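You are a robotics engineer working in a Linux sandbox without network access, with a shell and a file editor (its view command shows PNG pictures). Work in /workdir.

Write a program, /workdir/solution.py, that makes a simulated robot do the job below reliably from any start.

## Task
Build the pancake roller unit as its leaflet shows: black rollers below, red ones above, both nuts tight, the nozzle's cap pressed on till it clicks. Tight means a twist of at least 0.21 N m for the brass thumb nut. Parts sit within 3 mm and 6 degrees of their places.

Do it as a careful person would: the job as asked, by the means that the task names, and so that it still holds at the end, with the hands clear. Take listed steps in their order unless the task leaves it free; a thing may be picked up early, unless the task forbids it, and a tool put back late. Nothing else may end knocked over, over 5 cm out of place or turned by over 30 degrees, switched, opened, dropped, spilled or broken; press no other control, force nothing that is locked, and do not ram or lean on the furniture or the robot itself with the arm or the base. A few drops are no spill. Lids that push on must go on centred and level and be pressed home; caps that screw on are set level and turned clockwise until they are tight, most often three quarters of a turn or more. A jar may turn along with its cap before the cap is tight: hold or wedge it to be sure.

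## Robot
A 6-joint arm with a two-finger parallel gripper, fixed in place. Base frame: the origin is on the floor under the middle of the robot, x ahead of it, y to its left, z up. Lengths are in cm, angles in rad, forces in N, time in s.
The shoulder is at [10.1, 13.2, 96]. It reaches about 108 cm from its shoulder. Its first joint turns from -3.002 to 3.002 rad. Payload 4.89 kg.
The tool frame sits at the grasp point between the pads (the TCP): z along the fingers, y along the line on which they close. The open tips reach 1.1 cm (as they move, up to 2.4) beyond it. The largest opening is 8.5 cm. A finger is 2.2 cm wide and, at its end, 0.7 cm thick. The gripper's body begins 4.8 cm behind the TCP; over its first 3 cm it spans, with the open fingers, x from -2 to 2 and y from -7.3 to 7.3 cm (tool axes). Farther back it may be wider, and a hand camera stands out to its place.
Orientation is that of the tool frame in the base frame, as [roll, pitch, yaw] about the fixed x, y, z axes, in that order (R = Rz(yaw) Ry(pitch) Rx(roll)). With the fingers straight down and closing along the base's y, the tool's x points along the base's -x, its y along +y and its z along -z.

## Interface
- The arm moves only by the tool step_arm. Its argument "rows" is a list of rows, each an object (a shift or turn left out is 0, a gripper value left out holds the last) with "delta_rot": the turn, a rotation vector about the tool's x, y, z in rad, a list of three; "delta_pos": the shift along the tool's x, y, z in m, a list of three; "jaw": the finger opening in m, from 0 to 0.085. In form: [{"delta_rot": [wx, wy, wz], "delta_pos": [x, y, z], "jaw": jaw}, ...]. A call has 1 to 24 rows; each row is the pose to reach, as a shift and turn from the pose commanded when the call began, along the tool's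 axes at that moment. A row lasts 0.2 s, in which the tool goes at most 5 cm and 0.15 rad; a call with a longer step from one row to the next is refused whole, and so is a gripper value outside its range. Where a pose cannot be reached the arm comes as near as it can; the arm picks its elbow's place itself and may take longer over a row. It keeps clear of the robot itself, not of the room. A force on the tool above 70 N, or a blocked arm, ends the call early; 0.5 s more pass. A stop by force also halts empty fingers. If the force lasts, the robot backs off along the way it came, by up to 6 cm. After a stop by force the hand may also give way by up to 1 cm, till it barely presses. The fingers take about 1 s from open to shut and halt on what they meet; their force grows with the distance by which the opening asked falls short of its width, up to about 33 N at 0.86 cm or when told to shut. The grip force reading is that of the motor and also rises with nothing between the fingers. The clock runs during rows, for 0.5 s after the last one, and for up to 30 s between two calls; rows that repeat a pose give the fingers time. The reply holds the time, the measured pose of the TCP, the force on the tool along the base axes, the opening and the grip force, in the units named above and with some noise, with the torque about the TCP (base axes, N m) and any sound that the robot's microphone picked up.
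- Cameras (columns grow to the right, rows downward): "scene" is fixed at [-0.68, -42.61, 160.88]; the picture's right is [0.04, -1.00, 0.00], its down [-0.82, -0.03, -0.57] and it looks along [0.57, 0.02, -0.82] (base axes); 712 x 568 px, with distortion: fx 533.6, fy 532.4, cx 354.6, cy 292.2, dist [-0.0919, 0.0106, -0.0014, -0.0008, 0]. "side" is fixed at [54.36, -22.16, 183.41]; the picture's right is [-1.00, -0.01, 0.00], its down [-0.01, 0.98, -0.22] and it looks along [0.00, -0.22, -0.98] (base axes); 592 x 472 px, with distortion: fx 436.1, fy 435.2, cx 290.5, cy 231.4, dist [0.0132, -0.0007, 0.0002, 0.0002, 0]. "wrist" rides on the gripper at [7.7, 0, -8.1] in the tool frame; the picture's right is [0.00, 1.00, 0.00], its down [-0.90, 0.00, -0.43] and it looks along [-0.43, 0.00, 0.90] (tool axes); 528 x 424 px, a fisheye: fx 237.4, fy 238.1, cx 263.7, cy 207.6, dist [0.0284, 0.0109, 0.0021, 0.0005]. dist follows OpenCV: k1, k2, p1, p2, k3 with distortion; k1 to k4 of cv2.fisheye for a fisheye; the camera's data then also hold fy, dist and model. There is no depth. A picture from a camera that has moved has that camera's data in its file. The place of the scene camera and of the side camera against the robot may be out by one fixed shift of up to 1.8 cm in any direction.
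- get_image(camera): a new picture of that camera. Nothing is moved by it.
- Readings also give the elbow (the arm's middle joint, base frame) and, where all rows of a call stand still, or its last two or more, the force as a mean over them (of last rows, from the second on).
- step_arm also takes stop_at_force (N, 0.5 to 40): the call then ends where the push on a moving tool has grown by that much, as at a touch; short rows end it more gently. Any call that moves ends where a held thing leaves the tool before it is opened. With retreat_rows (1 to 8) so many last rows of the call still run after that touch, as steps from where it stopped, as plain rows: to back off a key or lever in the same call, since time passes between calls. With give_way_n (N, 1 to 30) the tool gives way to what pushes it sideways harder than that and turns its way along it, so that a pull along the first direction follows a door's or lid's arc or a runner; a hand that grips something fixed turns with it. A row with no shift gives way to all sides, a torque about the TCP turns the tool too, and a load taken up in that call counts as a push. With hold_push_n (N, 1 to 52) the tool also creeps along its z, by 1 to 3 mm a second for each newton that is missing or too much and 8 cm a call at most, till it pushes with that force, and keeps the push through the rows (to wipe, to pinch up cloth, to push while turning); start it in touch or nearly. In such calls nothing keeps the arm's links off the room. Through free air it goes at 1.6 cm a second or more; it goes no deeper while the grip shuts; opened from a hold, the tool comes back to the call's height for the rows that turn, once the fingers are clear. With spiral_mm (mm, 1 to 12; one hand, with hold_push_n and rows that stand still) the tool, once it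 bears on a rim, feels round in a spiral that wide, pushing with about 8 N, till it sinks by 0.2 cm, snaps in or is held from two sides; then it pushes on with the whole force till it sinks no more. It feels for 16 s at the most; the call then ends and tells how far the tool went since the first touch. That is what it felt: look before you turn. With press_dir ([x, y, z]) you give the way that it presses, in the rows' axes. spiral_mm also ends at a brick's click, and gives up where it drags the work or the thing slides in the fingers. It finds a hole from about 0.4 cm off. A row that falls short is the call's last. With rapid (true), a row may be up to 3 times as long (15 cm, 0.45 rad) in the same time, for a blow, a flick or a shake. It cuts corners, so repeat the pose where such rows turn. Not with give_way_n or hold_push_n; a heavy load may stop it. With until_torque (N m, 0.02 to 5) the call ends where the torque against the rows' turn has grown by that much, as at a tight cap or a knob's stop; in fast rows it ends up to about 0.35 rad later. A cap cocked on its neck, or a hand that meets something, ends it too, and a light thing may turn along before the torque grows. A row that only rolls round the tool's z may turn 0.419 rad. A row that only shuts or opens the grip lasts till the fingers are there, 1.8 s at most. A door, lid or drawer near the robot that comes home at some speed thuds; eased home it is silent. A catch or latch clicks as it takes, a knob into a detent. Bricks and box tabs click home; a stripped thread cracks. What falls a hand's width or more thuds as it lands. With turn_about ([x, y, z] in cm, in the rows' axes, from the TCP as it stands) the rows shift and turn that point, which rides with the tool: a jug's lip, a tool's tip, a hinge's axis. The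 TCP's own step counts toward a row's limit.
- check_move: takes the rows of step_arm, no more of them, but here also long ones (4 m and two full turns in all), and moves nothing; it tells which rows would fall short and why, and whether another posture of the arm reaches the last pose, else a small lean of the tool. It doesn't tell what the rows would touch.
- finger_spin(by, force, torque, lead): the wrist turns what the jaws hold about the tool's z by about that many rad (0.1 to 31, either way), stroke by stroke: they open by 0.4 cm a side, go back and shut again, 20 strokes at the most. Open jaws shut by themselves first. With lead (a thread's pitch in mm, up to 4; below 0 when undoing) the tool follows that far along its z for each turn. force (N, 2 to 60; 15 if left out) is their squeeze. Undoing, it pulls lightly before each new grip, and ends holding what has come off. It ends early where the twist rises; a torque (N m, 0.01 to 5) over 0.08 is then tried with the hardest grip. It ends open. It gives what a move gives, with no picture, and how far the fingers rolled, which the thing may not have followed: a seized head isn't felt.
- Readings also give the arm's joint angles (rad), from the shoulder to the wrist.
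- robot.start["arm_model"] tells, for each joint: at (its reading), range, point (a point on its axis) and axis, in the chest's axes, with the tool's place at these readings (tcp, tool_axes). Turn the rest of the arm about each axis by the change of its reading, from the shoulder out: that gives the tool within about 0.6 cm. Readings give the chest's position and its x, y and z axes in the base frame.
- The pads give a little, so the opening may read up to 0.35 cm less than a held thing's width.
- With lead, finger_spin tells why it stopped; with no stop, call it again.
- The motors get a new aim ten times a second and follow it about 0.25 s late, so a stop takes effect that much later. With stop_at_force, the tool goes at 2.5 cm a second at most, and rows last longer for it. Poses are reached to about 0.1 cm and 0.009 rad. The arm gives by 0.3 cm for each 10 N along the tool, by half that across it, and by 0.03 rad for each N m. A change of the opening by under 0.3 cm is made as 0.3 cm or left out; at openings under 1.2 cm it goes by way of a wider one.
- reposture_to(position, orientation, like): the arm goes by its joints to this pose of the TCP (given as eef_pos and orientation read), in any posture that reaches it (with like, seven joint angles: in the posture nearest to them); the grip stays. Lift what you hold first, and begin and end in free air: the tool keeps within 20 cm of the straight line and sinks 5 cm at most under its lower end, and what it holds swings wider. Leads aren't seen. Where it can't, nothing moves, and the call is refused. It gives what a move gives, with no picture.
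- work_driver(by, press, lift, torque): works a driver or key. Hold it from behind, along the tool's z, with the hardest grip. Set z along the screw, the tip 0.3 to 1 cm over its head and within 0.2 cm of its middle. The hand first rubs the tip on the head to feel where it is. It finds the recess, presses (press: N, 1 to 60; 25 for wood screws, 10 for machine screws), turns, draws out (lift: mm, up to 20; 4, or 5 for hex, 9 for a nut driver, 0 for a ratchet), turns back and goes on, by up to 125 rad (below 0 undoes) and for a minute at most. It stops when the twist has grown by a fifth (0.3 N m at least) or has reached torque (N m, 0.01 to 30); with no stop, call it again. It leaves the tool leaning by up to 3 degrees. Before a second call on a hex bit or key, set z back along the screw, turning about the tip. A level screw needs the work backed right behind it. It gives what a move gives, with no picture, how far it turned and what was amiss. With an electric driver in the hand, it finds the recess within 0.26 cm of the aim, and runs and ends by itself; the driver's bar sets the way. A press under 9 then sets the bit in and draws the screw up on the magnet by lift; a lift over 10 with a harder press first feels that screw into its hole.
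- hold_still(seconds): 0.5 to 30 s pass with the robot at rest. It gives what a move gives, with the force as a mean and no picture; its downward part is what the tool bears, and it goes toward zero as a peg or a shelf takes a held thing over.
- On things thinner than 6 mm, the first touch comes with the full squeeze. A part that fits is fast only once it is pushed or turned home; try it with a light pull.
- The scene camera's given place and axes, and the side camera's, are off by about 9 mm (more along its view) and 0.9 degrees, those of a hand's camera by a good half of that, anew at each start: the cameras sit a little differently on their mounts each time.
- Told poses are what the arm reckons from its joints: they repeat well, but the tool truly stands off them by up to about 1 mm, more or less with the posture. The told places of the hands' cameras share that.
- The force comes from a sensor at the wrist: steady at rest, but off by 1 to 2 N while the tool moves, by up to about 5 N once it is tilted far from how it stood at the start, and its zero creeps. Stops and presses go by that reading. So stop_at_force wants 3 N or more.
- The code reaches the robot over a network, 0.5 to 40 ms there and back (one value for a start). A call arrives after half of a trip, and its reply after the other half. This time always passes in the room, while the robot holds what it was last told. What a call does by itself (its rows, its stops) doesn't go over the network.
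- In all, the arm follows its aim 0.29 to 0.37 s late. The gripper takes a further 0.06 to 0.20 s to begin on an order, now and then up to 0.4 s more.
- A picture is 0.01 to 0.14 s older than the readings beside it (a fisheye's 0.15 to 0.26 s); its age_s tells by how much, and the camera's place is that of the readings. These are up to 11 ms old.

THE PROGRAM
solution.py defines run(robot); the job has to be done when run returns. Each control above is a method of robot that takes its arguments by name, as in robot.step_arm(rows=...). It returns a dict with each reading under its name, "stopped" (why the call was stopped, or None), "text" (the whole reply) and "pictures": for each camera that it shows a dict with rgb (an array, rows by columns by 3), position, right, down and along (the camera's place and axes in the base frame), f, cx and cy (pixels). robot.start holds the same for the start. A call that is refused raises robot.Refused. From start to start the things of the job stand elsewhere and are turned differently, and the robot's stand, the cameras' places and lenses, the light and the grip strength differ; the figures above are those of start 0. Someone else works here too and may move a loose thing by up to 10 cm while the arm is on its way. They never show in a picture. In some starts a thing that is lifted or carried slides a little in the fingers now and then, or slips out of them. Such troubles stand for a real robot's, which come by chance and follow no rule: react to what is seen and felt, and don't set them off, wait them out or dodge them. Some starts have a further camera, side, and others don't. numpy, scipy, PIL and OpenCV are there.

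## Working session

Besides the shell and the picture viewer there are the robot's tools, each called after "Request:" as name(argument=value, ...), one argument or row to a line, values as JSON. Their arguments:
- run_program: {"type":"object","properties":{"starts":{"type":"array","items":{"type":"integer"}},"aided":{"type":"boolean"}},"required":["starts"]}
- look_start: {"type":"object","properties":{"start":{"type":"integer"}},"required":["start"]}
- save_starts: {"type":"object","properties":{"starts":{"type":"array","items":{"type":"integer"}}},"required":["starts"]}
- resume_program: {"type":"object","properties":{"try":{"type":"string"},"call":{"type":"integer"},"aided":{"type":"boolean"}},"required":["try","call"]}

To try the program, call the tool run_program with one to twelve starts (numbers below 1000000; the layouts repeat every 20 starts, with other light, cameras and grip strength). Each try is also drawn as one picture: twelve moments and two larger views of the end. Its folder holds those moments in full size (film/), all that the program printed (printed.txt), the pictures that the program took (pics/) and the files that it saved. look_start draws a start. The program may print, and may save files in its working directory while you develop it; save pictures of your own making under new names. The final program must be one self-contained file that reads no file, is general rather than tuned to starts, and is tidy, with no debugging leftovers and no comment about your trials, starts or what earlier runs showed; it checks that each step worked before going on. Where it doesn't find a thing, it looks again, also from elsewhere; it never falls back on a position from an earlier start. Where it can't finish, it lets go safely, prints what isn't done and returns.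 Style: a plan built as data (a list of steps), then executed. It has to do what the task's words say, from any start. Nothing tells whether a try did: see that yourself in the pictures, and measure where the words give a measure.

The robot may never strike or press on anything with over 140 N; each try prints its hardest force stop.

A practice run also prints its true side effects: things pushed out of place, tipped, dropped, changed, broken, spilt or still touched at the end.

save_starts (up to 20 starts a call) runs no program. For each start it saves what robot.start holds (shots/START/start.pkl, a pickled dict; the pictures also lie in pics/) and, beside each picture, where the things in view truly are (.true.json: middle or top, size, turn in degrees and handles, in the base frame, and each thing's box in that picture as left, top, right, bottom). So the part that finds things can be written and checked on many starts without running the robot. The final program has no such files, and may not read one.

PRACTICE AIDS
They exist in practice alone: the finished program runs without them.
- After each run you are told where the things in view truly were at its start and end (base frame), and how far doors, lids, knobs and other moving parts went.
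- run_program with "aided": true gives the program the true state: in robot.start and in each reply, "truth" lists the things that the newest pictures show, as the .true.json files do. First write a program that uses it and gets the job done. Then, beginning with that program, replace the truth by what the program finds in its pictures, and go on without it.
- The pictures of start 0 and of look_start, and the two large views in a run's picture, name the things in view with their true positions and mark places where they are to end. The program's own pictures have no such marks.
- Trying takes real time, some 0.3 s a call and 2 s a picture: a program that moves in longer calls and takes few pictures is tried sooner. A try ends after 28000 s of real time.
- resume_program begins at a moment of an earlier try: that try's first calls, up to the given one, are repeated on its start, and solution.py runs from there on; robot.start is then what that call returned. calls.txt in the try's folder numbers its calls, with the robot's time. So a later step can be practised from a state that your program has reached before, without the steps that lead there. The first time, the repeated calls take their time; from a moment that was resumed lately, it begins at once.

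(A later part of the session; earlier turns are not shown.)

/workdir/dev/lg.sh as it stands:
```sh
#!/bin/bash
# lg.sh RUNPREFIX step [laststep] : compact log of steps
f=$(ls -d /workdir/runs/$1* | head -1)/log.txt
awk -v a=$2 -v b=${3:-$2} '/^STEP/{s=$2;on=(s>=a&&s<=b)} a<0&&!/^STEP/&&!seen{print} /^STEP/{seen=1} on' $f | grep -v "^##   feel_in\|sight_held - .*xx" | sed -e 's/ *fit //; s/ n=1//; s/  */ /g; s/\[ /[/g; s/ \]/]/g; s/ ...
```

```bash
cd /workdir; cat src/g_grip.py src/i_plan.py
```

```text
# ------------------------------------------------------------------- grips

SLANTS = (0, 0.15, -0.15, 0.3, -0.3, 0.45, -0.45, 0.6, -0.6)
SKEWS = (0, 0.35, -0.35, 0.7, -0.7)
DRAG = 5.0


@dataclass(eq=False)
class Grip:
    """How a kind of part is taken."""
    width: float
    tips: float  # height of the fingertips' lowest corner in the part
    offsets: tuple = (0.0,)  # where along the part it may be taken
    play: float = 1.4  # how much wider the fingers come down
    release: float = 0.8  # how much wider they leave it
    squeeze: float = 0.9
    yaw: float = 0.0  # of the tool's x in the part
    pitches: tuple = SLANTS
    fringes: tuple = (0.8, -0.8, 1.4, -1.4)  # further offsets, which serve only to move it

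    def variants(self, only_to_move):
        """The pairs of offset and pitch at which the part may be taken."""
        if only_to_move:
            return product(self.offsets + self.fringes, {*self.pitches, *SLANTS})
        return product(self.offsets, self.pitches)

    def tool(self, offset, pitch):
        """The tool's pose in the part."""
        tips = offset * heading(self.yaw) + (self.tips + abs(np.sin(pitch))) * Z
        return hand_pose(tips, self.yaw, pitch) @ pose(-tip_reach(self.width) * Z)


def fallen_grips(width, length=0.0, tips=0.25, offset=0.0, squeeze=0.9):
    """Grips that lean towards a fallen part's top, and one by its ends to move it first."""
    return [Grip(width, tips, (offset,), squeeze=squeeze, pitches=(0.96, 1.1, 0.6, 0.3)),
            Grip(width, tips, (-offset / 2,), squeeze=squeeze, pitches=(-0.6, -0.47), yaw=np.pi),
            *([Grip(length, tips, (0, 0.5, -0.5), squeeze=squeeze, yaw=np.pi / 2)] if length else [])]


GRIPS = {
    PAN: [Grip(0.6, 0.6, (1.3,), play=2.0)],
    BLACK: [Grip(3.6, -0.7, (0, 1, -1, 2, -2), play=1.2)],
    RED: [Grip(3.6, -0.7, (0, 1, -1, 2, -2), play=1.2)],
    SPACER: [Grip(1.7, 1.75), Grip(2.2, 1.5, yaw=np.pi / 2)],
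    WIPER: [Grip(1.2, 1.95, (0, 1.5, -1.5, 3, -3), release=0.4)],
    KEEPER: [Grip(1.8, 0.2, (0, 1.5, -1.5, 4, -4, 7, -7))],
    BRIDGE: [Grip(3.4, 0.2, (0, 2, -2, 4, -4))],
    NUT: [Grip(2.8, 0.5)],
    NOZZLE: [Grip(2.94, 2.3, play=1.0)],
    CAP: [Grip(2.34, 0.5, squeeze=0.4)],
    SPACER_ON_EDGE: fallen_grips(1.7, 3.2),
    SPACER_ON_FACE: fallen_grips(2.2, 3.2),
    WIPER_ON_END: fallen_grips(1.2, tips=6.0),
    WIPER_ON_SIDE: [*fallen_grips(2.7, tips=0.15, offset=0.3), Grip(2.7, 0.15, (), fringes=(3, -3, 5.5, -5.5))],
    KEEPER_ON_EDGE: [Grip(1.0, 1.15, (0, 3, -3), play=1.0, release=0.3, yaw=np.pi / 2, pitches=(0,))],
    BRIDGE_ON_EDGE: [Grip(1.0, 2.2, (0, 3, -3), play=1.0, release=0.3, yaw=np.pi / 2, pitches=(0,))],
    NUT_ON_SIDE: fallen_grips(2.8, 1.6),
    NUT_LEANING: fallen_grips(2.8),
    NUT_UPSIDE_DOWN: fallen_grips(2.8, tips=0.15, offset=0.5),
    NOZZLE_ON_SIDE: fallen_grips(2.94, 4.8),
    NOZZLE_LEANING: fallen_grips(2.94, tips=0.4),
    CAP_ON_SIDE: fallen_grips(2.34, 1.8, squeeze=0.4),
    CAP_UPSIDE_DOWN: fallen_grips(2.34, offset=0.4, squeeze=0.4),
}


@dataclass(eq=False)
class Hold:
    """A way to take one part: the hand's pose and opening, and its pose in the part once shut."""
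    grip: Grip
    hand: np.ndarray
    opening: float
    tool: np.ndarray
    gets_on: bool  # whether it serves to seat the part, or to stand it up if it has fallen


def stances(kind):
    return [stance for stance in GRIPS if stance.upright is kind]


def widths(kind):
    """The openings at which the fingers may hold a part, however it lies."""
    return np.array([grip.width for stance in stances(kind.upright) for grip in GRIPS[stance]])


def twins(kind, T):
    """The poses in which a part looks as it does at T."""
    count = round(2 * np.pi / kind.period) if kind.period else 24
    return [T @ pose(yaw=2 * np.pi * k / count) for k in range(count)]


def lowest(shape, T):
    return apply(T, shape.hull)[:, 2].min()


# ------------------------------------------------------------------- bench

class Bench:
    """What is known of the bench and the things on it, and how the hand gets at them."""

    def __init__(self, height):
        self.height = height
        self.frame, self.worktop = None, None
        self.fixed, self.loose, self.built = [], [], []

    @property
    def bodies(self):
        return ([self.frame] if self.frame else []) + self.fixed + self.loose + self.built

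    @property
    def middle(self):
        return self.frame.pose[:3, 3]

    def others(self, *parts):
        return [body for body in self.bodies if body not in parts]

    def parts(self, kind):
        """The loose parts of a kind, upright or fallen, nearest first."""
        return sorted((body for body in self.loose if body.kind.upright is kind),
                      key=lambda body: norm(body.pose[:2, 3] - SHOULDER[:2]))

    def seat(self, step):
        return self.frame.pose @ step.seat

    def seat_for(self, step, part, proud):
        """The pose at the height proud over the step's seat that is turned most like the part."""
        seats = twins(step.kind, shifted(self.seat(step), proud * Z))
        return min(seats, key=lambda T: norm(rotvec_of(inv(T) @ part.pose)))

    def sits_well(self, step, part, proud, play):
        seat = self.seat_for(step, part, proud)
        heights = (apply(part.pose, part.shape.hull) - apply(seat, part.shape.hull))[:, 2]
        return part.kind is step.kind and np.abs(heights).max() < 0.5 and norm((part.pose - seat)[:2, 3]) < play

    def in_unit(self, part):
        return all(np.abs((inv(self.frame.pose) @ part.pose)[:2, 3]) < (WALL_END, WALL_Y + 1))

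    def in_sight(self, part, view):
        """Whether a part lies outside the unit, and other things hide little of it from the view."""
        points = apply(part.pose, part.shape.hull)
        hidden = [other.shape.hides(apply(inv(other.pose), view.eye), apply(inv(other.pose), points), 0)
                  for other in self.others(part)]
        return not self.in_unit(part) and np.any(hidden, 0).mean() < 0.5

    def carried(self, body, T):
        """A copy of a body of the unit, as it lies when the frame is at T."""
        return replace(body, pose=T @ inv(self.frame.pose) @ body.pose)

    def place_frame(self, T):
        for body in self.built:
            body.pose = self.carried(body, T).pose
        self.frame.pose = T

    def mark_worktop(self):
        """The stretch of bench that the things stand on."""
        feet = np.vstack([apply(body.pose, body.shape.hull) for body in self.loose + [self.frame]])
        outline = cv2.convexHull(np.float32(feet[:, :2]))[:, 0]
        self.worktop = Shape().prism(outline, (X, Y, Z), self.height - 20, self.height + 20, False)

    def effort(self, hand, opening, rise, others, leeway=0.0):
        """How awkward it is to bring the hand straight down by rise to a pose; leeway relaxes the margins."""
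        shape, joints = hand_shape(round(opening, 1)), wrist_joints(hand)
        if not all(reachable(T, 0.3 - leeway) for T in (hand, shifted(hand, rise * Z))):
            return np.inf
        room = min(other.shape.distance(apply(inv(other.pose), joints)).min() for other in others)
        if min(room, joints[:, 2].min() - self.height) < WRIST_RADIUS - 3 * leeway:
            return np.inf
        gap, headroom = np.inf, lowest(shape, hand) - self.height
        for T in upward(hand, 7.4):
            gap = min(gap, clearance(shape, T, others))
            if min(gap, headroom) < 0.05 - leeway:
                return np.inf
        return 2 * max(0, 0.8 - gap) + 0.03 * roll_of(hand) ** 2

    def easiest(self, kind, T, tool, *conditions):
        """The least effort among the twins of T, and that twin."""
        return min(((self.effort(twin @ tool, *conditions), twin) for twin in twins(kind, T)),
                   key=lambda option: option[0])

    def sequel(self, part, grip, tool, step):
        """The effort of seating a part that is held so, or of standing a fallen one up."""
        opening = grip.width + grip.release
        if part.kind.righted:
            return 0 if lowest(hand_shape(round(opening, 1)), inv(part.kind.fall) @ tool) > 0.15 else np.inf
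        seat = shifted(self.seat(step), step.short * Z)
        return self.easiest(part.kind, seat, tool, opening, step.rise, self.others(part))[0]

    def choose_hold(self, part, step=None, without=None):
        """The easiest way to take a part, and one that gets it on if the step is given.

        Without a step the fingers may also come down askew and turn a bar as they shut.
        """
        others = self.others(part, without)
        skews = SKEWS if step is None and part.kind in (KEEPER, BRIDGE, WIPER) else (0,)
        options = [(2 * abs(pitch) + (0.25 if offset in grip.offsets else 1) * abs(offset) + 5 * abs(skew)
                    + 3 * (play < grip.play), grip, offset, pitch, skew, play)
                   for grip in GRIPS[part.kind] for offset, pitch in grip.variants(step is None)
                   for skew, play in product(skews, (grip.play, grip.release))]
        least, best = np.inf, None
        for cost, grip, offset, pitch, skew, play in sorted(options, key=lambda option: option[0]):
            if cost >= least:
                break
            tool = grip.tool(offset, pitch)
            turn = pose(offset * X, skew) @ pose(-offset * X)
            opening = (grip.width + 2.2 * abs(np.sin(skew))) / np.cos(skew) + play
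            pick, twin = self.easiest(part.kind, part.pose, turn @ tool, opening, 2.5, others)
            cost += pick + (np.inf if skew and clearance(part.shape, twin @ turn, others) < 0.5 else 0)
            if cost < least and step:
                cost += self.sequel(part, grip, tool, step)
            if cost < least:
                least, best = cost, Hold(grip, twin @ turn @ tool, opening, tool, step is not None)
        return best

    def in_the_way(self, part):
        """The loose neighbours of a part without which the hand would get at it."""
        return [body for body in self.loose if body is not part and clearance(part.shape, part.pose, [body]) < 3
                and self.choose_hold(part, without=body)]

    def choose_drag(self, part):
        """The pose in which the shut fingertips press on a part, and the shift that draws it into the open."""
        if part.kind.rest or self.in_unit(part):
            return None
        others, hull = self.others(part), apply(part.pose, part.shape.hull)
        top = hull[hull[:, 2] > hull[:, 2].max() - 0.1]
        middle = np.r_[hull[:, :2].mean(0), top[0, 2]]

        def openness(shift):
            gaps = [clearance(part.shape, shifted(part.pose, t * shift), others) for t in (0.1, 0.3, 0.6, 1)]
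            return sum(gaps) + 9 * min(gaps) - 0.3 * self.worktop.distance(hull + shift).max()

        shifts = sorted((DRAG * heading(yaw) for yaw in np.arange(16) * np.pi / 8), key=openness, reverse=True)
        rim = top[(top @ shifts[0]).argmax()]
        hands = [hand_pose(point + abs(np.sin(pitch)) * Z, yaw, pitch) @ pose(-tip_reach(0) * Z)
                 for point in (middle, middle + 0.12 * shifts[0], rim, rim + 0.1 * shifts[0])
                 for pitch, yaw in product(SLANTS, np.arange(24) * np.pi / 12)]
        hands = [hand for hand in hands if self.effort(shifted(hand, -0.4 * Z), 0, 2.5, others) < np.inf]
        return next(((hand, shift) for shift, hand in product(shifts[:9], hands)
                     if all(self.effort(shifted(hand, t * shift), 0, 2.5, others) < np.inf for t in (1, 0.6, 0.3))), None)

    def free_spots(self, part):
        """Places for the part, those first that are roomy, near, and far from the edge; a roller goes in the rack."""
        if part.kind.rest:
            yield from (body.pose for body in self.fixed if body.kind is None
                        and clearance(part.shape, body.pose, self.loose) > 0)
            return
        points = (self.middle + square(42, 2.0)).reshape(-1, 3)
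        room = np.min([body.shape.distance(apply(inv(body.pose), points + 0.5 * Z)) for body in self.bodies], 0)
        inside = -self.worktop.distance(points)
        merit = (np.minimum(room, 3 + inside).clip(max=9) + 0.2 * inside.clip(max=15)
                 - 0.15 * abs(norm((points - SHOULDER)[:, :2]) - 65) - 0.1 * norm((points - part.pose[:3, 3])[:, :2]))
        for i, yaw in product(np.argsort(-merit)[:80], np.arange(4 if part.kind.period else 1) * np.pi / 4):
            T = pose(points[i], yaw)
            if self.worktop.distance(apply(T, part.shape.hull)).max() < 0 and clearance(part.shape, T, self.bodies) > 1:
                yield T

    def resting_place(self, part, hold, step):
        """Where to put a held part down: if possible, where a grip that gets it on can be taken."""
        opening, possible = hold.grip.width + hold.grip.play, []
        step = step if step and part.kind in stances(step.kind) else None
        for spot in self.free_spots(part):
            cost, twin = self.easiest(part.kind, shifted(spot, 0.3 * Z), hold.tool, opening, 2.5, self.bodies)
            twin = shifted(twin, -0.3 * Z)
            if cost < 1.5 and (not step or self.choose_hold(Body(part.shape, twin, part.kind), step)):
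                return twin
            possible.append((cost, twin))
        cost, twin = min(possible, key=lambda option: option[0], default=(np.inf, None))
        if cost == np.inf:
            raise Trouble("there is no free place to put it down")
        return twin


# -------------------------------------------------------------------- plan

@dataclass(eq=False)
class Step:
    kind: Kind
    seat: np.ndarray  # the part's place in the frame
    entry: float  # the height in the frame at which its origin first meets the unit
    finish: object = None  # what is done once it is there
    short: float = 0.0  # how far above its seat the hand has to leave it
    proud: float = 0.0  # how far above its seat it may stop before it is finished
    play: float = 0.4  # how far off the middle of its seat it may be seen
    force: float = 6.0  # the push at which the part counts as stopped

    @property
    def rise(self):
        """How far above its seat the part is aimed."""
        return self.entry - self.seat[2, 3] - self.short + GAP


ACROSS = np.pi / 2
PLAN = [
    Step(PAN, pose((0, 0, FLOOR), ACROSS), STUD_TOP, play=0.26),
    *[Step(BLACK, pose((x * ROLLER_X, 0, 5.05), ACROSS), WALL_TOP + 0.5) for x in SIDES],
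    *[Step(SPACER, pose((x * ROLLER_X, y * WALL_Y, 5.55)), WALL_TOP) for x in SIDES for y in SIDES],
    *[Step(RED, pose((x * ROLLER_X, 0, 9.25), ACROSS), WALL_TOP + 0.5) for x in SIDES],
    Step(WIPER, pose((WIPER_X, 0, 7.05), ACROSS), WALL_TOP, Job.centre, short=1.9, play=0.8),
    *[Step(KEEPER, pose((0, y * WALL_Y, WALL_TOP)), STUD_TOP) for y in SIDES],
    Step(BRIDGE, pose((0, 0, 10.85), ACROSS), STUD_TOP),
    *[Step(NUT, pose((0, y * WALL_Y, 11.85)), STUD_TOP, Job.tighten, proud=0.7) for y in SIDES],
    Step(NOZZLE, pose((0, 0, 9.75)), 11.85),
    Step(CAP, pose((0, 0, 13.15)), 14.55, Job.snap_on, proud=0.3),
]


def run(robot):
    job, done = Job(robot), 0
    try:
        job.survey()
        for step in PLAN:
            job.build(step)
            done += 1
    except (Trouble, robot.Refused) as trouble:
        print(f"Stopped: {trouble}. Not done:", ", ".join(step.kind.name for step in PLAN[done:]))
    try:
        job.stand_clear()
    except (Trouble, robot.Refused) as trouble:
        print(f"The hand is not clear: {trouble}")
```

```bash
cd /workdir; cat src/e_fit.py src/c_parts.py
```

```text
@dataclass(eq=False)
class Body:
    shape: Shape
    pose: np.ndarray
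    kind: Kind = None
    merit: float = 0.0


NEAR, WIDE = (3, 2, 1.5, 1, 1), (8, 6, 4, 3, 2, 1.5, 1, 1)  # pixels within which edges are sought, round by round
ON_BENCH, ASKEW = (2, 2, 1e-3, 1e-4, 1e-4, 0.3), (2, 2, 0.7, 0.05, 0.15, 0.3)
IN_GRIP, SLID = (0.1, 0.03, 0.01, 0.004, 0.003, 0.006), (0.4, 0.03, 0.3, 0.004, 0.1, 0.006)
SEATED, COCKED = (0.2, 0.2, 0.01, 0.003, 0.003, 0.02), (0.3, 0.3, 0.3, 0.02, 0.05, 0.03)
SLIDES = (0, 1, -1, 2, -2, 3, -3, 4, -4)


def fit(body, views, slack=ON_BENCH, spreads=NEAR, others=(), mount=None, pivot=None):
    """Moves the body, and the views' mount if it is given, till the edges match.

    slack tells how far the body may shift and turn along the axes of the pivot,
    by default its own. The result is the share of its visible edges that the
    pictures then show.
    """
    pivot = body.pose if pivot is None else pivot
    in_pivot = inv(pivot) @ body.pose
    stiffness = np.r_[slack, [0.6] * 3 + [0.015] * 3 if mount is not None else [1e-6] * 6] ** -2.0
    moved, support = np.zeros(12), 0.0
    hiding = [(other.shape, other.pose, 0.03) for other in others]
    for spread in spreads:
        found = [Edges(view, body.shape, body.pose, max(2, 2 * spread), hiding) for view in views]
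        found = [edges for edges in found if edges.count]
        if sum(edges.count for edges in found) < 12:
            return 0.0
        gain = np.vstack([np.hstack([edges.by_body(pivot), edges.by_mount()]) for edges in found])
        offsets, weights = map(np.concatenate, zip(*[edges.peaks(spread) for edges in found]))
        step = np.zeros(12)
        for width in (1, 0.7, 0.5, 0.5, 0.5):
            w = weights / (1 + ((offsets - gain @ step) / (width * spread)) ** 2) ** 2 / spread ** 2
            step = np.linalg.solve(gain.T @ (w[:, None] * gain) + np.diag(stiffness),
                                   gain.T @ (w * offsets) - stiffness * moved)
        moved += step
        pivot = nudge(pivot, step[:6])
        body.pose = pivot @ in_pivot
        if mount is not None:
            mount[:] = nudge(mount, step[6:])
        support = np.mean(weights * (np.abs(offsets - gain @ step) < 0.8))
    return support


def measure(body, views, slacks, others=(), pivot=None, slides=(0,)):
    """Fits the body with ever more slack and reach, where that matches the pictures clearly better.

    A long body that matches poorly is also tried at these slides along its length.
    """
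    start, best, size = body.pose, -1.0, np.ptp(body.shape.hull, axis=0)
    for slide, slack, spreads in product(slides, slacks, (NEAR, WIDE)):
        if slide and (best > 0.6 or size.max() < 10):
            break
        trial = Body(body.shape, start @ pose(slide * np.eye(3)[size.argmax()]))
        support = fit(trial, views, slack, spreads, others, pivot=pivot)
        if support > best + (0.2 if slide else 0.07):
            best, body.pose = support, trial.pose
    return best


# --------------------------------------------------------------- searching

CELL, EASY_REACH = 0.25, 92


def square(half, step):
    """The points of a level grid round the origin."""
    line = np.arange(-round(half / step), round(half / step) + 1) * step
    return np.dstack([*np.meshgrid(line, line), np.zeros((len(line),) * 2)])


def chart(views, centre, half, colour, others):
    """Level maps of edge direction, of the colour, and of bare bench, over all views."""
    coarse = centre + square(half, 1.0)
    size = (len(coarse) - 1) * round(1 / CELL) + 1
    index = np.float32(np.dstack(np.meshgrid(*[np.arange(size) * CELL] * 2)))
    total = np.zeros((size, size, 5), np.float32)
    for view in views:
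        seen = view.sees(coarse.reshape(-1, 3), [(o.shape, o.pose, -0.03) for o in others])
        sight = view.eye - coarse
        weight = seen.reshape(coarse.shape[:2]) * unit(sight)[..., 2] ** 3 * (30 / norm(sight)) ** 2
        pixels, weight = (cv2.remap(np.float32(m), index, None, cv2.INTER_LINEAR)
                          for m in (view.project(coarse), weight))
        level = view.sample(pixels, cv2.GaussianBlur(np.sqrt(view.rgb + 20), (0, 0), 0.7))
        gx, gy = (cv2.Sobel(level, -1, *order, scale=1 / 8) for order in ((1, 0), (0, 1)))
        xx, yy, xy = ((a * b).mean(-1) for a, b in ((gx, gx), (gy, gy), (gx, gy)))
        soft = xx + yy + 0.2 ** 2
        bare = view.sample(pixels, view.likeness((*GREY, ANY)))
        like = view.sample(pixels, view.likeness(colour)) if colour else 2 * (xx + yy) / (soft + 0.3 ** 2)
        total += weight[..., None] * np.dstack([(yy - xx) / soft, -2 * xy / soft, like, bare, np.ones_like(soft)])
    return total[..., :4] / (total[..., 4:] + 0.03)


def stencil(kind, yaw):
    """What the maps of a chart should hold round a thing turned by yaw."""
    turn = pose(yaw=yaw)
    points, tangents, _ = kind.shape.samples(1000 * Z)
    depth, slope = (0.8, 0.6) if kind.can_roll else (0.06, 0.1)
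    flat = (np.abs(points[:, 2] - kind.level) < depth) & (np.abs(tangents[:, 2]) < slope)
    points, tangents = apply(turn, points[flat]), apply(turn, tangents[flat])
    cells = square(norm(points[:, :2]).max() + 1.5, CELL)
    layers = np.zeros(cells.shape[:2] + (4,), np.float32)
    column, row = np.round(points[:, :2] / CELL + len(cells) // 2).astype(int).T
    angle = 2 * np.arctan2(tangents[:, 1], tangents[:, 0])
    np.add.at(layers[..., :2], (row, column), np.c_[np.cos(angle), np.sin(angle)] / len(points))
    local = apply(inv(turn), cells.reshape(-1, 3)) + (kind.level - 0.05) * Z
    gap = kind.shape.distance(local).reshape(cells.shape[:2])
    inside, ring = gap <= 0, (gap > 0.6) & (gap < 1.4)
    layers[..., 2] = inside / inside.sum() - 0.5 * ring / ring.sum()
    layers[..., 3] = ring / ring.sum()
    return layers


def is_free(body, others):
    return clearance(body.shape, body.pose, others) > -0.27


def candidates(kind, views, centre, half, others):
    """Poses of a kind of thing on the bench, whose height centre gives, likeliest first."""
    half = round(half)
    centre = centre + kind.rest * Z
    maps = chart(views, centre + kind.level * Z, half, kind.colour, others)
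    yaws = np.linspace(0, kind.period, int(kind.period * np.clip(kind.radius, 3, 12) / 0.6) + 1, endpoint=False)
    best, best_yaw = np.full(maps.shape[:2], -1.0), np.zeros(maps.shape[:2])
    for yaw in yaws:
        layers = stencil(kind, yaw)
        along, across, colour, bare = (
            cv2.filter2D(maps[..., k], -1, layers[..., k], borderType=cv2.BORDER_CONSTANT) for k in range(4))
        score = along + across + colour - 2 * np.clip(0.5 - bare, 0, 1)
        best_yaw[score > best] = yaw
        best = np.maximum(best, score)
    if kind.colour is None:  # any steel thing is much alike, so those far from the arm count less
        best -= 0.04 * np.maximum(norm((centre + square(half, CELL) - SHOULDER)[..., :2]) - EASY_REACH, 0)
    rows, columns = np.nonzero(best == cv2.dilate(best, np.ones((5, 5))))
    for i in np.argsort(-best[rows, columns])[:300]:
        r, c = rows[i], columns[i]
        T = pose(centre + [c * CELL - half, r * CELL - half, 0], best_yaw[r, c])
        body = Body(kind.shape, T, kind, best[r, c])
        if is_free(body, others):
            yield body


def find(kinds, count, views, centre, half, others, slack=ON_BENCH, lifts=(0,)):
    """Up to count things of these kinds that the views show within half of centre, and at these heights."""
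    tried = []
    for kind, lift in product(kinds, lifts):
        for body in islice(candidates(kind, views, centre + lift * Z, half, others), count + (2 if lift else 6)):
            turns = np.arange(12) * np.pi / 6 if kind.can_roll else (0,)
            tried += [replace(body, pose=body.pose @ pose(yaw=turn)) for turn in turns]
    for body in tried:
        support = measure(body, views, [slack], others)
        body.merit = body.merit + 2 * support if support > 0.35 else 0
    found = []
    for body in sorted(tried, key=lambda body: -body.merit):
        if body.merit > body.kind.least and len(found) < count and is_free(body, others + found):
            found.append(body)
    return found


# ------------------------------------------------------- the kit and the hand

WALL_TOP, WALL_Y, WALL_HALF, WALL_END, FLOOR = 9.85, 6.2, 0.4, 10.2, 1.0
ROLLER_X, WIPER_X, PIN_X, STUD_TOP, PIN_TOP = 4.8, 7.45, 9.2, 13.2, 11.3
WIPER_END, CAP_TOP, FINGER_HALF = 6.85, 1.9, 1.12
SIDES = (-1, 1)
SLOTS = ((WIPER_X, 0.37, 7.05), (ROLLER_X, 0.58, 4.55), (-ROLLER_X, 0.58, 4.55))


def both(half):
    return -half, half


def frame_shape():
    shape = Shape(0.5).box(both(10.8), both(7.5), (0, FLOOR), False)
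    for side in (-1, 1):
        ys = side * WALL_Y - WALL_HALF, side * WALL_Y + WALL_HALF
        profile, end = [(-WALL_END, FLOOR), (WALL_END, FLOOR), (WALL_END, WALL_TOP)], WALL_END
        for x, half, bottom in SLOTS:
            flank = [(half + 0.15, WALL_TOP), (half, WALL_TOP - 0.3), (half, bottom)]
            profile += [(x + dx, z) for dx, z in flank] + [(x - dx, z) for dx, z in flank[::-1]]
            shape.box((x + half, end), ys, (0, WALL_TOP), False)
            shape.box((x - half - 0.1, x + half + 0.1), ys, (0, bottom), False)
            end = x - half
        shape.box((-WALL_END, end), ys, (0, WALL_TOP), False)
        shape.outline(profile + [(-WALL_END, WALL_TOP)], (X, Z, Y), *ys)
        for x, top in ((-PIN_X, PIN_TOP), (0, STUD_TOP), (PIN_X, PIN_TOP)):
            shape.lathe([(0.3, WALL_TOP), (0.3, top)], (x, side * WALL_Y, 0))
        shape.box((side * 8.95 - 0.25, side * 8.95 + 0.25), both(2.9), (FLOOR, 1.6), False)
    return shape


def pan_shape():
    shape = Shape().box(both(2.97), both(0.29), (0.47, 1.76)).box(both(5), both(8), (0, 0.47), False)
    for side, (out, along, half, length) in product(SIDES, ((X, Y, 5.39, 8.47), (Y, X, 8.47, 5.39))):
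        out, end, inner = side * out, (length - 0.7) * along, half - 0.15
        wall = [(inner, -length), (half, -length), (half, length), (inner, length)]
        shape.prism(wall, (out, along, Z), 0.1, 1.35, False)
        for reach, height, faces in ((half + 0.02, 0.1, (out, -Z)), (half, 1.45, (Z, out)), (inner, 1.45, (Z, -out))):
            middle = reach * out + height * Z
            shape.line(middle - end, middle + end, *faces)
    return shape


def roller_shape():
    half = [(1.81, 4.88), (1.57, 5.04), (0.61, 5.04), (0.61, 5.6), (0.44, 5.6), (0.44, 7.49)]
    return Shape().lathe([(radius, -x) for radius, x in half[::-1]] + half, axis=X)


def cradle_shape():
    """The piece of rack round one roller."""
    shape = Shape().box(both(7.0), both(3.1), (-2.5, -2.1), False)
    return shape.box((5.6, 7.0), both(3.1), (-2.5, -0.6), False).box((-7.0, -5.6), both(3.1), (-2.5, -0.6), False)


def spacer_shape():
    flank = [(0.36, 0), (0.5, 0.22), (0.5, 2.98), (0.36, 3.2)]
    flange = [(0.6, 0.38), (0.84, 0.38), (0.84, 2.82), (0.6, 2.82), (0.47, 2.57), (0.47, 0.63)]
    shape = Shape(0.2).prism(flank + [(-x, z) for x, z in flank[::-1]], (X, Z, Y), *both(0.47))
    return shape.prism(flange, (Y, Z, X), *both(1.09)).prism(flange, (-Y, Z, X), *both(1.09))


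def wiper_shape():
    shape = Shape(0.3).box(both(5.13), both(0.59), (0, 2.66))
    return shape.box((5.13, WIPER_END), both(0.29), (0.1, 2.66)).box((-WIPER_END, -5.13), both(0.29), (0.1, 2.66))


def bar_shape(half_length, half_width, holes):
    shape = Shape(0.3).box(both(half_length), both(half_width), (0, 1.0))
    for x, radius in holes:
        shape.circle((x, 0, 1.0), radius)
    return shape


def round_shape(*profile, top_hole=0.0, bottom_hole=0.0):
    shape = Shape(0.25).lathe(profile)
    for radius, height, side in ((top_hole, profile[-1][1], 1), (bottom_hole, 0, -1)):
        if radius:
            shape.circle((0, 0, height), radius, faces=((0, side), (0, side)))
    return shape


def nozzle_shape():
    return round_shape((0.38, 0), (0.78, 0.74), (0.78, 2.13), (1.46, 2.13), (1.46, 3.22), (1.4, 3.4),
                       (0.79, 3.4), (0.79, 4.6), (0.68, 4.8))


def nut_shape():
    return round_shape((0.86, 0), (0.86, 0.65), (1.37, 0.65), (1.37, 1.6), top_hole=0.28, bottom_hole=0.28)


def cap_shape():
    return round_shape((1.18, 0), (1.18, 1.78), bottom_hole=0.8)


def stand_shape():
    return round_shape((2.4, 0), (2.4, 0.4), (1.1, 0.4), (1.1, 2.9), top_hole=0.8)


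def leaflet_shape():
    shape = Shape(1.0).prism([(0, 0), (0, 0.5), (-16.5, 29.1), (-17, 0)], (Y, Z, X), -21.07, 21.07, False)
    face = unit(np.array([0, 28.6, 16.5]))
    corners = [(-21.07, -16.5, 29.1), (-21.07, 0, 0.5), (21.07, 0, 0.5), (21.07, -16.5, 29.1)]
    for a, b in zip(corners, corners[1:]):
        shape.line(a, b, face, face)
    return shape


def tip_reach(opening):
    """How far the fingertips stand beyond the TCP."""
    return np.sqrt(5.7 ** 2 - (opening / 2 - 0.6) ** 2) - 3.28


@lru_cache(maxsize=None)
def hand_shape(opening, camera=True):
    """Fingers, links, palm and camera in the tool frame."""
    gap, tip = opening / 2, tip_reach(opening)
    finger = [(gap, tip), (gap, tip - 3.8), (gap + 1.5, tip - 3.8), (gap + 1.3, tip - 1.0), (gap + 0.7, tip)]
    inner = [(gap, tip - 4.1), (0.7, -8.5), (2.2, -8.5), (gap + 1.5, tip - 4.1)]
    outer = [(gap + 1.3, tip - 3.7), (gap + 0.5, tip - 4.8), (3.0, -9.0), (6.8, -9.0), (6.3 + gap / 7, -6.0 - gap / 2),
             (gap + 3.0, tip - 4.6)]
    shape = Shape()
    for side in (Y, -Y):
        for polygon, half in ((finger, FINGER_HALF), (inner, 1.95), (outer, 1.3)):
            shape.prism(cv2.convexHull(np.float32(polygon))[:, 0], (side, Z, X), -half, half, False)
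    shape.prism([(-2, -7), (-3.7, -10), (-3.7, -22), (3.7, -22), (3.7, -10), (2, -7)], (X, Z, Y), -3.9, 3.9, False)
    if camera:
        shape.box((-5.4, -3), both(2.7), (-16, -8), False).box((3.7, 6.3), both(1.2), (-14, -10.2), False)
        shape.box((6.3, 10), both(1.8), (-12, -7.4), False)
    return shape


@dataclass(eq=False)
class Kind:
    """A sort of thing, with its origin under its middle (a roller's on its axis)."""
    name: str
    shape: Shape
    level: float  # height of the outline by which it is found
    colour: tuple  # ranges of log red/green, log blue/green and log lightness; None for glinting steel
    period: float = np.pi  # the turn after which it looks the same; 0 if round
    rest: float = 0.0  # height of its origin above the bench where it is kept
    least: float = 2.25  # the merit that a find needs
    righted: "Kind" = None  # if it has fallen over: what it is once stood up
    fall: np.ndarray = None  # and the pose of that in it

    @property
    def upright(self):
        return self.righted.upright if self.righted else self

    @property
    def can_roll(self):
        return self.period and not self.upright.period

    @property
    def radius(self):
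        return norm(self.shape.hull[:, :2]).max()


def fallen(kind, stance, level, period, spin=0.0, tilt=np.pi / 2, **changes):
    """The kind, spun about its axis and then tipped over with its top towards -x."""
    turn = pose(rotvec=-tilt * Y) @ pose(yaw=spin)
    hull = apply(turn, kind.shape.hull)
    fall = shifted(turn, [-(hull[:, 0].min() + hull[:, 0].max()) / 2, 0, -hull[:, 2].min()])
    return replace(kind, name=f"{kind.upright.name} {stance}", shape=kind.shape.moved(fall), level=level,
                   period=period, righted=kind, fall=fall, **changes)


ANY = (-9, 9)
GREY = ((-0.06, 0.08), (-0.08, 0.1))
FRAME = Kind("frame", frame_shape(), WALL_TOP, ((-0.3, -0.1), (-0.1, 0.03), ANY), 2 * np.pi)
LEAFLET = Kind("leaflet", leaflet_shape(), 0.5, ((-0.03, 0.1), (-0.2, -0.04), (0, 9)), 2 * np.pi)
PAN = Kind("crumb pan", pan_shape(), 1.45, (*GREY, ANY))
BLACK = Kind("black roller", roller_shape(), 0.0, (*GREY, (-9, -0.4)), rest=2.5, least=2.0)
RED = Kind("red roller", roller_shape(), 0.0, ((0.45, 9), (-0.35, 0), ANY), rest=2.5, least=2.4)
SPACER = Kind("spacer", spacer_shape(), 2.82, ((-9, -0.12), (0.25, 9), ANY), least=2.05)
WIPER = Kind("wiper", wiper_shape(), 2.66, ((-0.1, 0.25), (-9, -0.35), (-0.4, 9)))
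KEEPER = Kind("keeper bar", bar_shape(10.2, 0.9, [(-PIN_X, 0.35), (0, 0.35), (PIN_X, 0.35)]), 1.0,
              (*GREY, (-9, -0.35)), least=2.7)
BRIDGE = Kind("bridge", bar_shape(7.62, 1.72, [(-WALL_Y, 0.35), (0, 0.79), (WALL_Y, 0.35)]), 1.0,
              (*GREY, (0.35, 9)), least=2.6)
NUT = Kind("thumb nut", nut_shape(), 1.6, ((-0.05, 0.35), (-9, -0.2), ANY), 0)
NOZZLE = Kind("nozzle", nozzle_shape(), 3.4, None, 0, least=2.05)
CAP = Kind("cap", cap_shape(), 1.78, ((-9, -0.25), (-9, -0.2), ANY), 0)
STAND = Kind("stand", stand_shape(), 2.9, (*GREY, (-9, -0.2)), 0)

SPACER_ON_EDGE = fallen(SPACER, "on its edge", 2.18, np.pi)
SPACER_ON_FACE = fallen(SPACER, "on its face", 1.68, np.pi, spin=np.pi / 2)
WIPER_ON_END = fallen(WIPER, "on its end", 13.66, np.pi)
WIPER_ON_SIDE = fallen(WIPER_ON_END, "on its side", 1.18, np.pi, spin=np.pi / 2)
KEEPER_TOPPLING = fallen(KEEPER, "toppling", 1.0, np.pi, spin=np.pi / 2, tilt=0.85)
KEEPER_ON_EDGE = fallen(KEEPER_TOPPLING, "on its edge", 1.8, np.pi, tilt=np.pi / 2 - 0.85)
BRIDGE_TOPPLING = fallen(BRIDGE, "toppling", 1.0, np.pi, spin=np.pi / 2, tilt=0.85)
BRIDGE_ON_EDGE = fallen(BRIDGE_TOPPLING, "on its edge", 3.44, np.pi, tilt=np.pi / 2 - 0.85)
NUT_ON_SIDE = fallen(NUT, "on its side", 1.37, 2 * np.pi)
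NUT_LEANING = fallen(NUT, "leaning", 1.3, 2 * np.pi, tilt=0.9)
NUT_UPSIDE_DOWN = fallen(NUT_ON_SIDE, "upside down", 0.95, 0)
NOZZLE_ON_SIDE = fallen(NOZZLE, "on its side", 1.46, 2 * np.pi, least=2.25)
NOZZLE_LEANING = fallen(NOZZLE, "leaning", 1.55, 2 * np.pi, tilt=1.11, least=2.25)
CAP_ON_SIDE = fallen(CAP, "on its side", 1.18, 2 * np.pi)
CAP_UPSIDE_DOWN = fallen(CAP_ON_SIDE, "upside down", 1.78, 0)
```

```bash
cd /workdir; ls runs | tail -20; sh dev/lg.sh 037_start63 15 | cut -c1-200 | head -80; cat dev/trace.py | head -150
```

```text
033_start73
033_start74
033_start75
033_start76
033_start77
033_start78
033_start79
033_start80
033_start81
033_start82
033_start83
034_start72
035_start72
036_start72
037_start60
037_start62
037_start63
037_start67
037_start71
037_start73
STEP 15 nozzle #599 t=1748 cpu=388
 plan_hold t=1748 #599 nozzle [22.54 -52.11] pitch=-0.00 off=0.0 open=3.9 on=True
take nozzle #602 sup=0.81 d=[0.01 -0.03 0] r=[0 0 0]
 lower t=1765 #603 left=0.01 F=[0.1, -0.5, 1.6] 
 set_jaw t=1768 #604 open=2.97 g=25.9
held nozzle #605 sup=0.75 d=[0.01 -0.05 0] r=[0.1 0 0]
 ! 609 step_arm None thud [75.67, -40.45, 96.19] 4.96 
 set_jaw t=1778 #609 open=4.96 g=0.0
## nozzle: DROP
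 find nozzle []
 find nozzle [(1, 2.29, [95.5, -24.4, 76.0])]
 plan_hold t=1789 #617 nozzle on its side [95.48 -24.4] pitch=0.15 off=-0.0 open=6.2 on=False
take nozzle on its side #620 sup=0.08 d=[0.07 -0.12 0] r=[0 0 -4.9]
## nozzle: it was not where it had been seen
 find nozzle [(2, 3.26, [98.4, -22.4, 74.0])]
## nozzle: the hand cannot get at it
 find nozzle [(2, 3.19, [98.4, -22.4, 74.0])]
## nozzle: the hand cannot get at it
 find nozzle [(2, 3.16, [98.4, -22.4, 74.0])]
## drag nozzle leaning: (array([97.43, -22.31, 79.69]), array([0.96, 0 , 0.3]), array([3.54, 3.54, 0]))
 lower t=2097 #725 left=0.55 F=[-0.7, 0.9, 1.3] stop=True
 press t=2102 #726 F=[0.3, 1.1, 0.9] None [100.91 -18.76 78.61]
 find nozzle [(0, 2.19, [98.2, -20.5, 74.0])]
 plan_hold t=2209 #773 nozzle [98.25 -20.53] pitch=-0.15 off=0.4 open=3.9 on=True
take nozzle #776 sup=0.28 d=[0.23 -0.47 0] r=[0 0 0]
## nozzle: it was not where it had been seen
 find nozzle [(2, 2.98, [99.3, -21.6, 74.0])]
 plan_hold t=2236 #785 nozzle leaning [99.28 -21.6] pitch=-0.30 off=-1.5 open=4.3 on=False
take nozzle leaning #787 sup=0.77 d=[-0.01 0.05 0] r=[0 0 0.6]
 lower t=2275 #788 left=0.24 F=[-1.8, 1.3, 5.8] 
 set_jaw t=2277 #789 open=2.97 g=22.8
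held nozzle leaning #790 sup=0.66 d=[0.04 0.01 0.01] r=[0 0 0]
 carry low [67.03 -22.07 82.76]
held nozzle leaning #792 sup=0.75 d=[-0.21 0.01 0] r=[0 2. 0]
 lower t=2285 #793 left=0.01 F=[-0.6, 1.7, 0.4] 
 lower t=2288 #794 left=0.59 F=[-0.3, 1.3, 1.3] stop=True
 set_jaw t=2290 #795 open=3.75 g=0.1
 set_jaw t=2292 #796 open=4.37 g=0.1
## set_down t=2292 #796 [68.62 -22.01 74.03]
 plan_hold t=2292 #796 nozzle leaning [68.63 -22.05] pitch=0.30 off=-0.7 open=4.3 on=True
take nozzle leaning #800 sup=0.65 d=[0.14 -0.06 0] r=[0 0 -0.6]
 lower t=2307 #801 left=-0.03 F=[-0.3, 1.1, 0.7] 
 set_jaw t=2310 #802 open=2.91 g=26.5
held nozzle leaning #803 sup=0.51 d=[-0.07 -0.02 -0.02] r=[0 0 0]
 carry low [67.73 -21.56 83.17]
held nozzle #806 sup=0.68 d=[0.2 -0.01 -0.07] r=[0 -2.9 0]
 lower t=2332 #807 left=-0.01 F=[-2.2, 3.4, 0.9] 
 lower t=2335 #808 left=0.60 F=[-1.8, 3.6, 1.5] stop=True
 set_jaw t=2338 #809 open=3.81 g=0.0
 set_jaw t=2340 #810 open=4.31 g=0.2
## set_down t=2340 #810 [68.59 -22.05 74.04]
 find nozzle [(0, 3.09, [68.7, -22.1, 74.0])]
 plan_hold t=2353 #819 nozzle [68.68 -22.11] pitch=-0.00 off=0.0 open=3.9 on=True
take nozzle #821 sup=0.75 d=[-0.01 0 0] r=[0 0 0]
 lower t=2391 #822 left=0.02 F=[0.4, -0.9, 1.1] 
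 set_jaw t=2393 #823 open=2.91 g=21.2
held nozzle #824 sup=0.85 d=[-0.04 -0.03 0] r=[0 0 0]
 lower t=2401 #826 left=-0.04 F=[0.5, -0.9, 0.6] 
held nozzle #827 sup=0.89 d=[-0.02 -0.02 0] r=[0 0 0]
frame #827 sup=0.75 d=[0.1 0.17 0] r=[0 0 -0.3]
 lower t=2406 #829 left=0.06 F=[-0.7, -3.3, 1.5] 
 set_jaw t=2408 #830 open=3.75 g=0.1
frame #832 sup=0.76 d=[-0.01 -0.08 0] r=[0 0 -0.2]
inspect nozzle #832 sup=0.79 d=[0.05 -0.04 0] r=[0 0 0]


# dev tracing
import time as _t, pickle as _pk, sys as _sys, builtins as _bi
np.set_printoptions(suppress=True, precision=2, linewidth=200)
_log = open("log.txt", "w"); _short = []
def P(*a): _bi.print(*a, file=_log, flush=True)
def print(*a):
    P("##", *a)
    if a[0].startswith(("Stopped", "The hand")): _bi.print(*a)
_measure = measure; _fits = open("fits.pkl", "wb")
_look = Job.look
def _l(self):
    v = _look(self); v.call, v.hand, v.opening = self.robot.n, self.arm.pose, self.arm.opening
    return v
Job.look = _l
def measure(body, views, *a, **k):
    T0 = body.pose; r = _measure(body, views, *a, **k); d = inv(T0) @ body.pose; by = _sys._getframe(1).f_code.co_name
    if by == "find": return r
    for v in views:
        _pk.dump(dict(by=by, kind=body.kind and body.kind.name, T0=T0, T=body.pose, sup=r, call=v.call, hand=v.hand, opening=v.opening), _fits); _fits.flush()
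    P(f"    fit {by} {body.kind.name if body.kind else '-'} #{views[0].call} n={len(views)} sup={r:.2f} d={d[:3,3]} r={np.degrees(rotvec_of(d)).round(1)}")
    return r
_find = find
def find(kinds, *a, **k):
    r = _find(kinds, *a, **k)
    P("    find", kinds[0].name, [(kinds.index(b.kind), round(float(b.merit), 2), b.pose[:3, 3].round(1).tolist()) for b in r]); return r
def _wrap(name, show=lambda j, r: "", out=P):
    f = getattr(Job, name)
    def g(self, *a, **k):
        r = f(self, *a, **k)
        out(f"  {name} t={self.arm.reply['time']:.0f} #{self.robot.n}", show(self, r)); return r
    setattr(Job, name, g)
_wrap("lower", lambda j, r: f"left={r:.2f} F={j.arm.reply['force']} stop={bool(j.arm.reply['stopped'])}")
_wrap("set_jaw", lambda j, r: f"open={j.arm.opening} g={j.arm.reply['grasp_force']}")
_wrap("feel_height", lambda j, r: f"bench={j.bench.height:.2f}")
_wrap("calibrate", lambda j, r: f"{j.mount[:3,3]} {rotvec_of(j.mount)*1000} frame {j.bench.middle} {np.degrees(yaw_of(j.bench.frame.pose)):.1f}")
_wrap("sight_frame", lambda j, r: f"{r}")
_wrap("set_down", lambda j, r: f"{(j.arm.pose @ inv(j.hold.tool))[:3,3]}", print)
_wrap("press", lambda j, r: f"F={j.arm.reply['force']} {j.arm.reply['stopped']} {j.arm.pose[:3,3]}")
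_clow = Job.carry_low
def _cl(self, target):
    tr, hi = Job.travel, []
    Job.travel = lambda *a, **k: (hi.append(1), tr(*a, **k))[1]
    try: return _clow(self, target)
    finally: Job.travel = tr; P("  carry", "high" if hi else "low", target[:3, 3])
Job.carry_low = _cl
_cdrag = Bench.choose_drag
def _cd(self, part):
    r = _cdrag(self, part); print(f"drag {part.kind.name}: {r and (r[0][:3,3], r[0][:3,0], r[1])}"); return r
Bench.choose_drag = _cd
_wrap("centre"); _wrap("find_frame_again", out=print)
_wrap("plan_hold", lambda j, r: f"{r[0].kind.name} {r[0].pose[:2,3]} pitch={np.arcsin(r[1].hand[2,0]):.2f} off={r[1].tool[0,3]:.1f} open={r[1].opening:.1f} on={r[1].gets_on}")
WATCH = ()
_follow = Arm.follow; _errs = open("errs.pkl", "wb")
def _f(self, path, jaw=None, rest=0, **o):
    r = _follow(self, path, jaw, rest, **o)
    _pk.dump(dict(n=self.robot.n, ok=r, rest=rest, rows=len(path), aim=self.aim, pose=self.pose, why=self.reply["stopped"], F=self.reply["force"]), _errs); _errs.flush()
    return r
Arm.follow = _f
class _Robot:
    def __init__(s, r): s.r = r; s.n = 0; s.start = r.start; s.Refused = r.Refused
    def __getattr__(s, k):
        f = getattr(s.r, k)
        def g(*a, **kw):
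            s.n += 1; r = f(*a, **kw)
            if k == "get_image" and r.get("truth") and WATCH:
                P("      truth", s.n, [(t["name"], t.get("centre"), t.get("yaw")) for t in r["truth"] if any(w in t["name"] for w in WATCH)])
            if k != "get_image":
                if k != "step_arm" or "spiral_mm" in kw or "out of reach" in r["text"] or r.get("heard") or (r["stopped"] and "as much as was asked" not in r["stopped"]):
                    P("   !", s.n, k, r["stopped"], r.get("heard"), r["eef_pos"], r["grip_width"], r["text"][:r["text"].find("time:")][:400].replace("\n", " | "))
            return r
        return g
_build = Job.build
def _b(self, step, *a, **k):
    i = PLAN.index(step); P(f"STEP {i} {step.kind.name} #{self.robot.n} t={self.arm.reply['time']:.0f} cpu={_t.process_time():.0f}"); b = self.bench
    enc = lambda L: [(b.kind.name if b.kind else None, b.pose) for b in L]
    _pk.dump(dict(i=i, n=self.robot.n, mount=self.mount, bench=b.height, aim=self.arm.aim, top=b.worktop.hull, fixed=enc([b.frame] + b.fixed), loose=enc(b.loose), built=enc(b.built)), open(f"state{i}.pkl", "wb"))
    return _build(self, step, *a, **k)
Job.build = _b
def drop_test(steps, seed=0, roll=0, away=0):
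    fetch, done, rng = Job.fetch, set(), np.random.default_rng(seed)
    def f(self, step):
        fetch(self, step); i = PLAN.index(step)
        if i in steps and i not in done:
            done.add(i); self.lift(rng.uniform(5, 10))
            with suppress(OutOfReach):
                if away and step.kind.rest:
                    b = self.bench; T = self.arm.aim; side = T[:3, 0] * [1, 1, 0]; side = unit(side) * np.sign(side @ (SHOULDER - T[:3, 3]))
                    self.move([shifted(T, rng.uniform(*away) * side) @ pose(yaw=rng.uniform(-.4, .4))])
                self.move([self.arm.aim @ pose(rotvec=[rng.uniform(-.3, .3) if step.kind is not WIPER or not roll else roll, rng.uniform(-.2, .2), 0])])
            self.held = None; self.set_jaw(self.hold.grip.width + 2)
            raise Lost("DROP", (self.arm.pose @ inv(self.hold.tool))[:3, 3])
    Job.fetch = f
def drop_near(steps, seed=0, over=False, chance=1.0):
    fetch, done = Job.fetch, set()
    def f(self, step):
        fetch(self, step); i = PLAN.index(step); b = self.bench
        rng = np.random.default_rng([seed, i, int(abs(b.middle[0] * 100))])
        if i in steps and i not in done and rng.random() < chance:
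            done.add(i); part = self.held; T0 = self.arm.aim @ inv(self.hold.tool)
            for _ in range(3000):
                T = pose(b.middle + [*rng.uniform(-22, 22, 2), 0], yaw_of(T0) + rng.uniform(-1, 1))
                if over:
                    t = rng.uniform(.3, 1); T[:2, 3] = (T0 + t * (b.seat(step) - T0))[:2, 3]
                    ok = b.in_unit(Body(part.shape, T))
                else:
                    ok = not b.in_unit(Body(part.shape, T)) and 0.2 < clearance(part.shape, shifted(T, part.kind.rest * Z), [b.frame]) < 1.5 and clearance(part.shape, shifted(T, part.kind.rest * Z), b.bodies) > .2
                hand = shifted(T, (CRUISE + part.kind.rest) * Z) @ self.hold.tool
                if ok and reachable(hand, 1) and clearance(hand_shape(5.0), hand, b.fixed) > 2: break
            else: return
            self.travel(hand)
            with suppress(OutOfReach): self.move([self.arm.aim @ pose(rotvec=[*rng.uniform(-.12, .12, 2), 0])])
            self.held = None; self.set_jaw(self.hold.grip.width + 2)
            raise Lost("DROP", (self.arm.pose @ inv(self.hold.tool))[:3, 3])
    Job.fetch = f
def give_up(n):
    loc, c = Job.locate, [0]
    def f(self, step):
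        try: loc(self, step)
        except Trouble as t:
            c[0] += "not found" in str(t)
            if c[0] >= n: raise self.robot.Refused("GIVEN UP")
            raise
    Job.locate = f
def balk_test(steps):
    ins, done = Job.insert, set()
    def f(self, step):
        i = PLAN.index(step)
        if i in steps and i not in done:
            done.add(i); lower = Job.lower; calls = []
            def low(self, *a, **k):
                calls.append(1)
                if len(calls) == 2: raise Trouble("BALK")
                return lower(self, *a, **k)
            Job.lower = low
            try: return ins(self, step)
            finally: Job.lower = lower
        return ins(self, step)
    Job.insert = f
def wiper_off(d):
    ins = Job.insert
    def f(self, step):
        ins(self, step)
        if step.kind is WIPER: self.move([self.arm.aim @ pose(d * X)], rest=2)
    Job.insert = f
_run = run
def run(robot):
    robot = _Robot(robot)
    if STATE:
```

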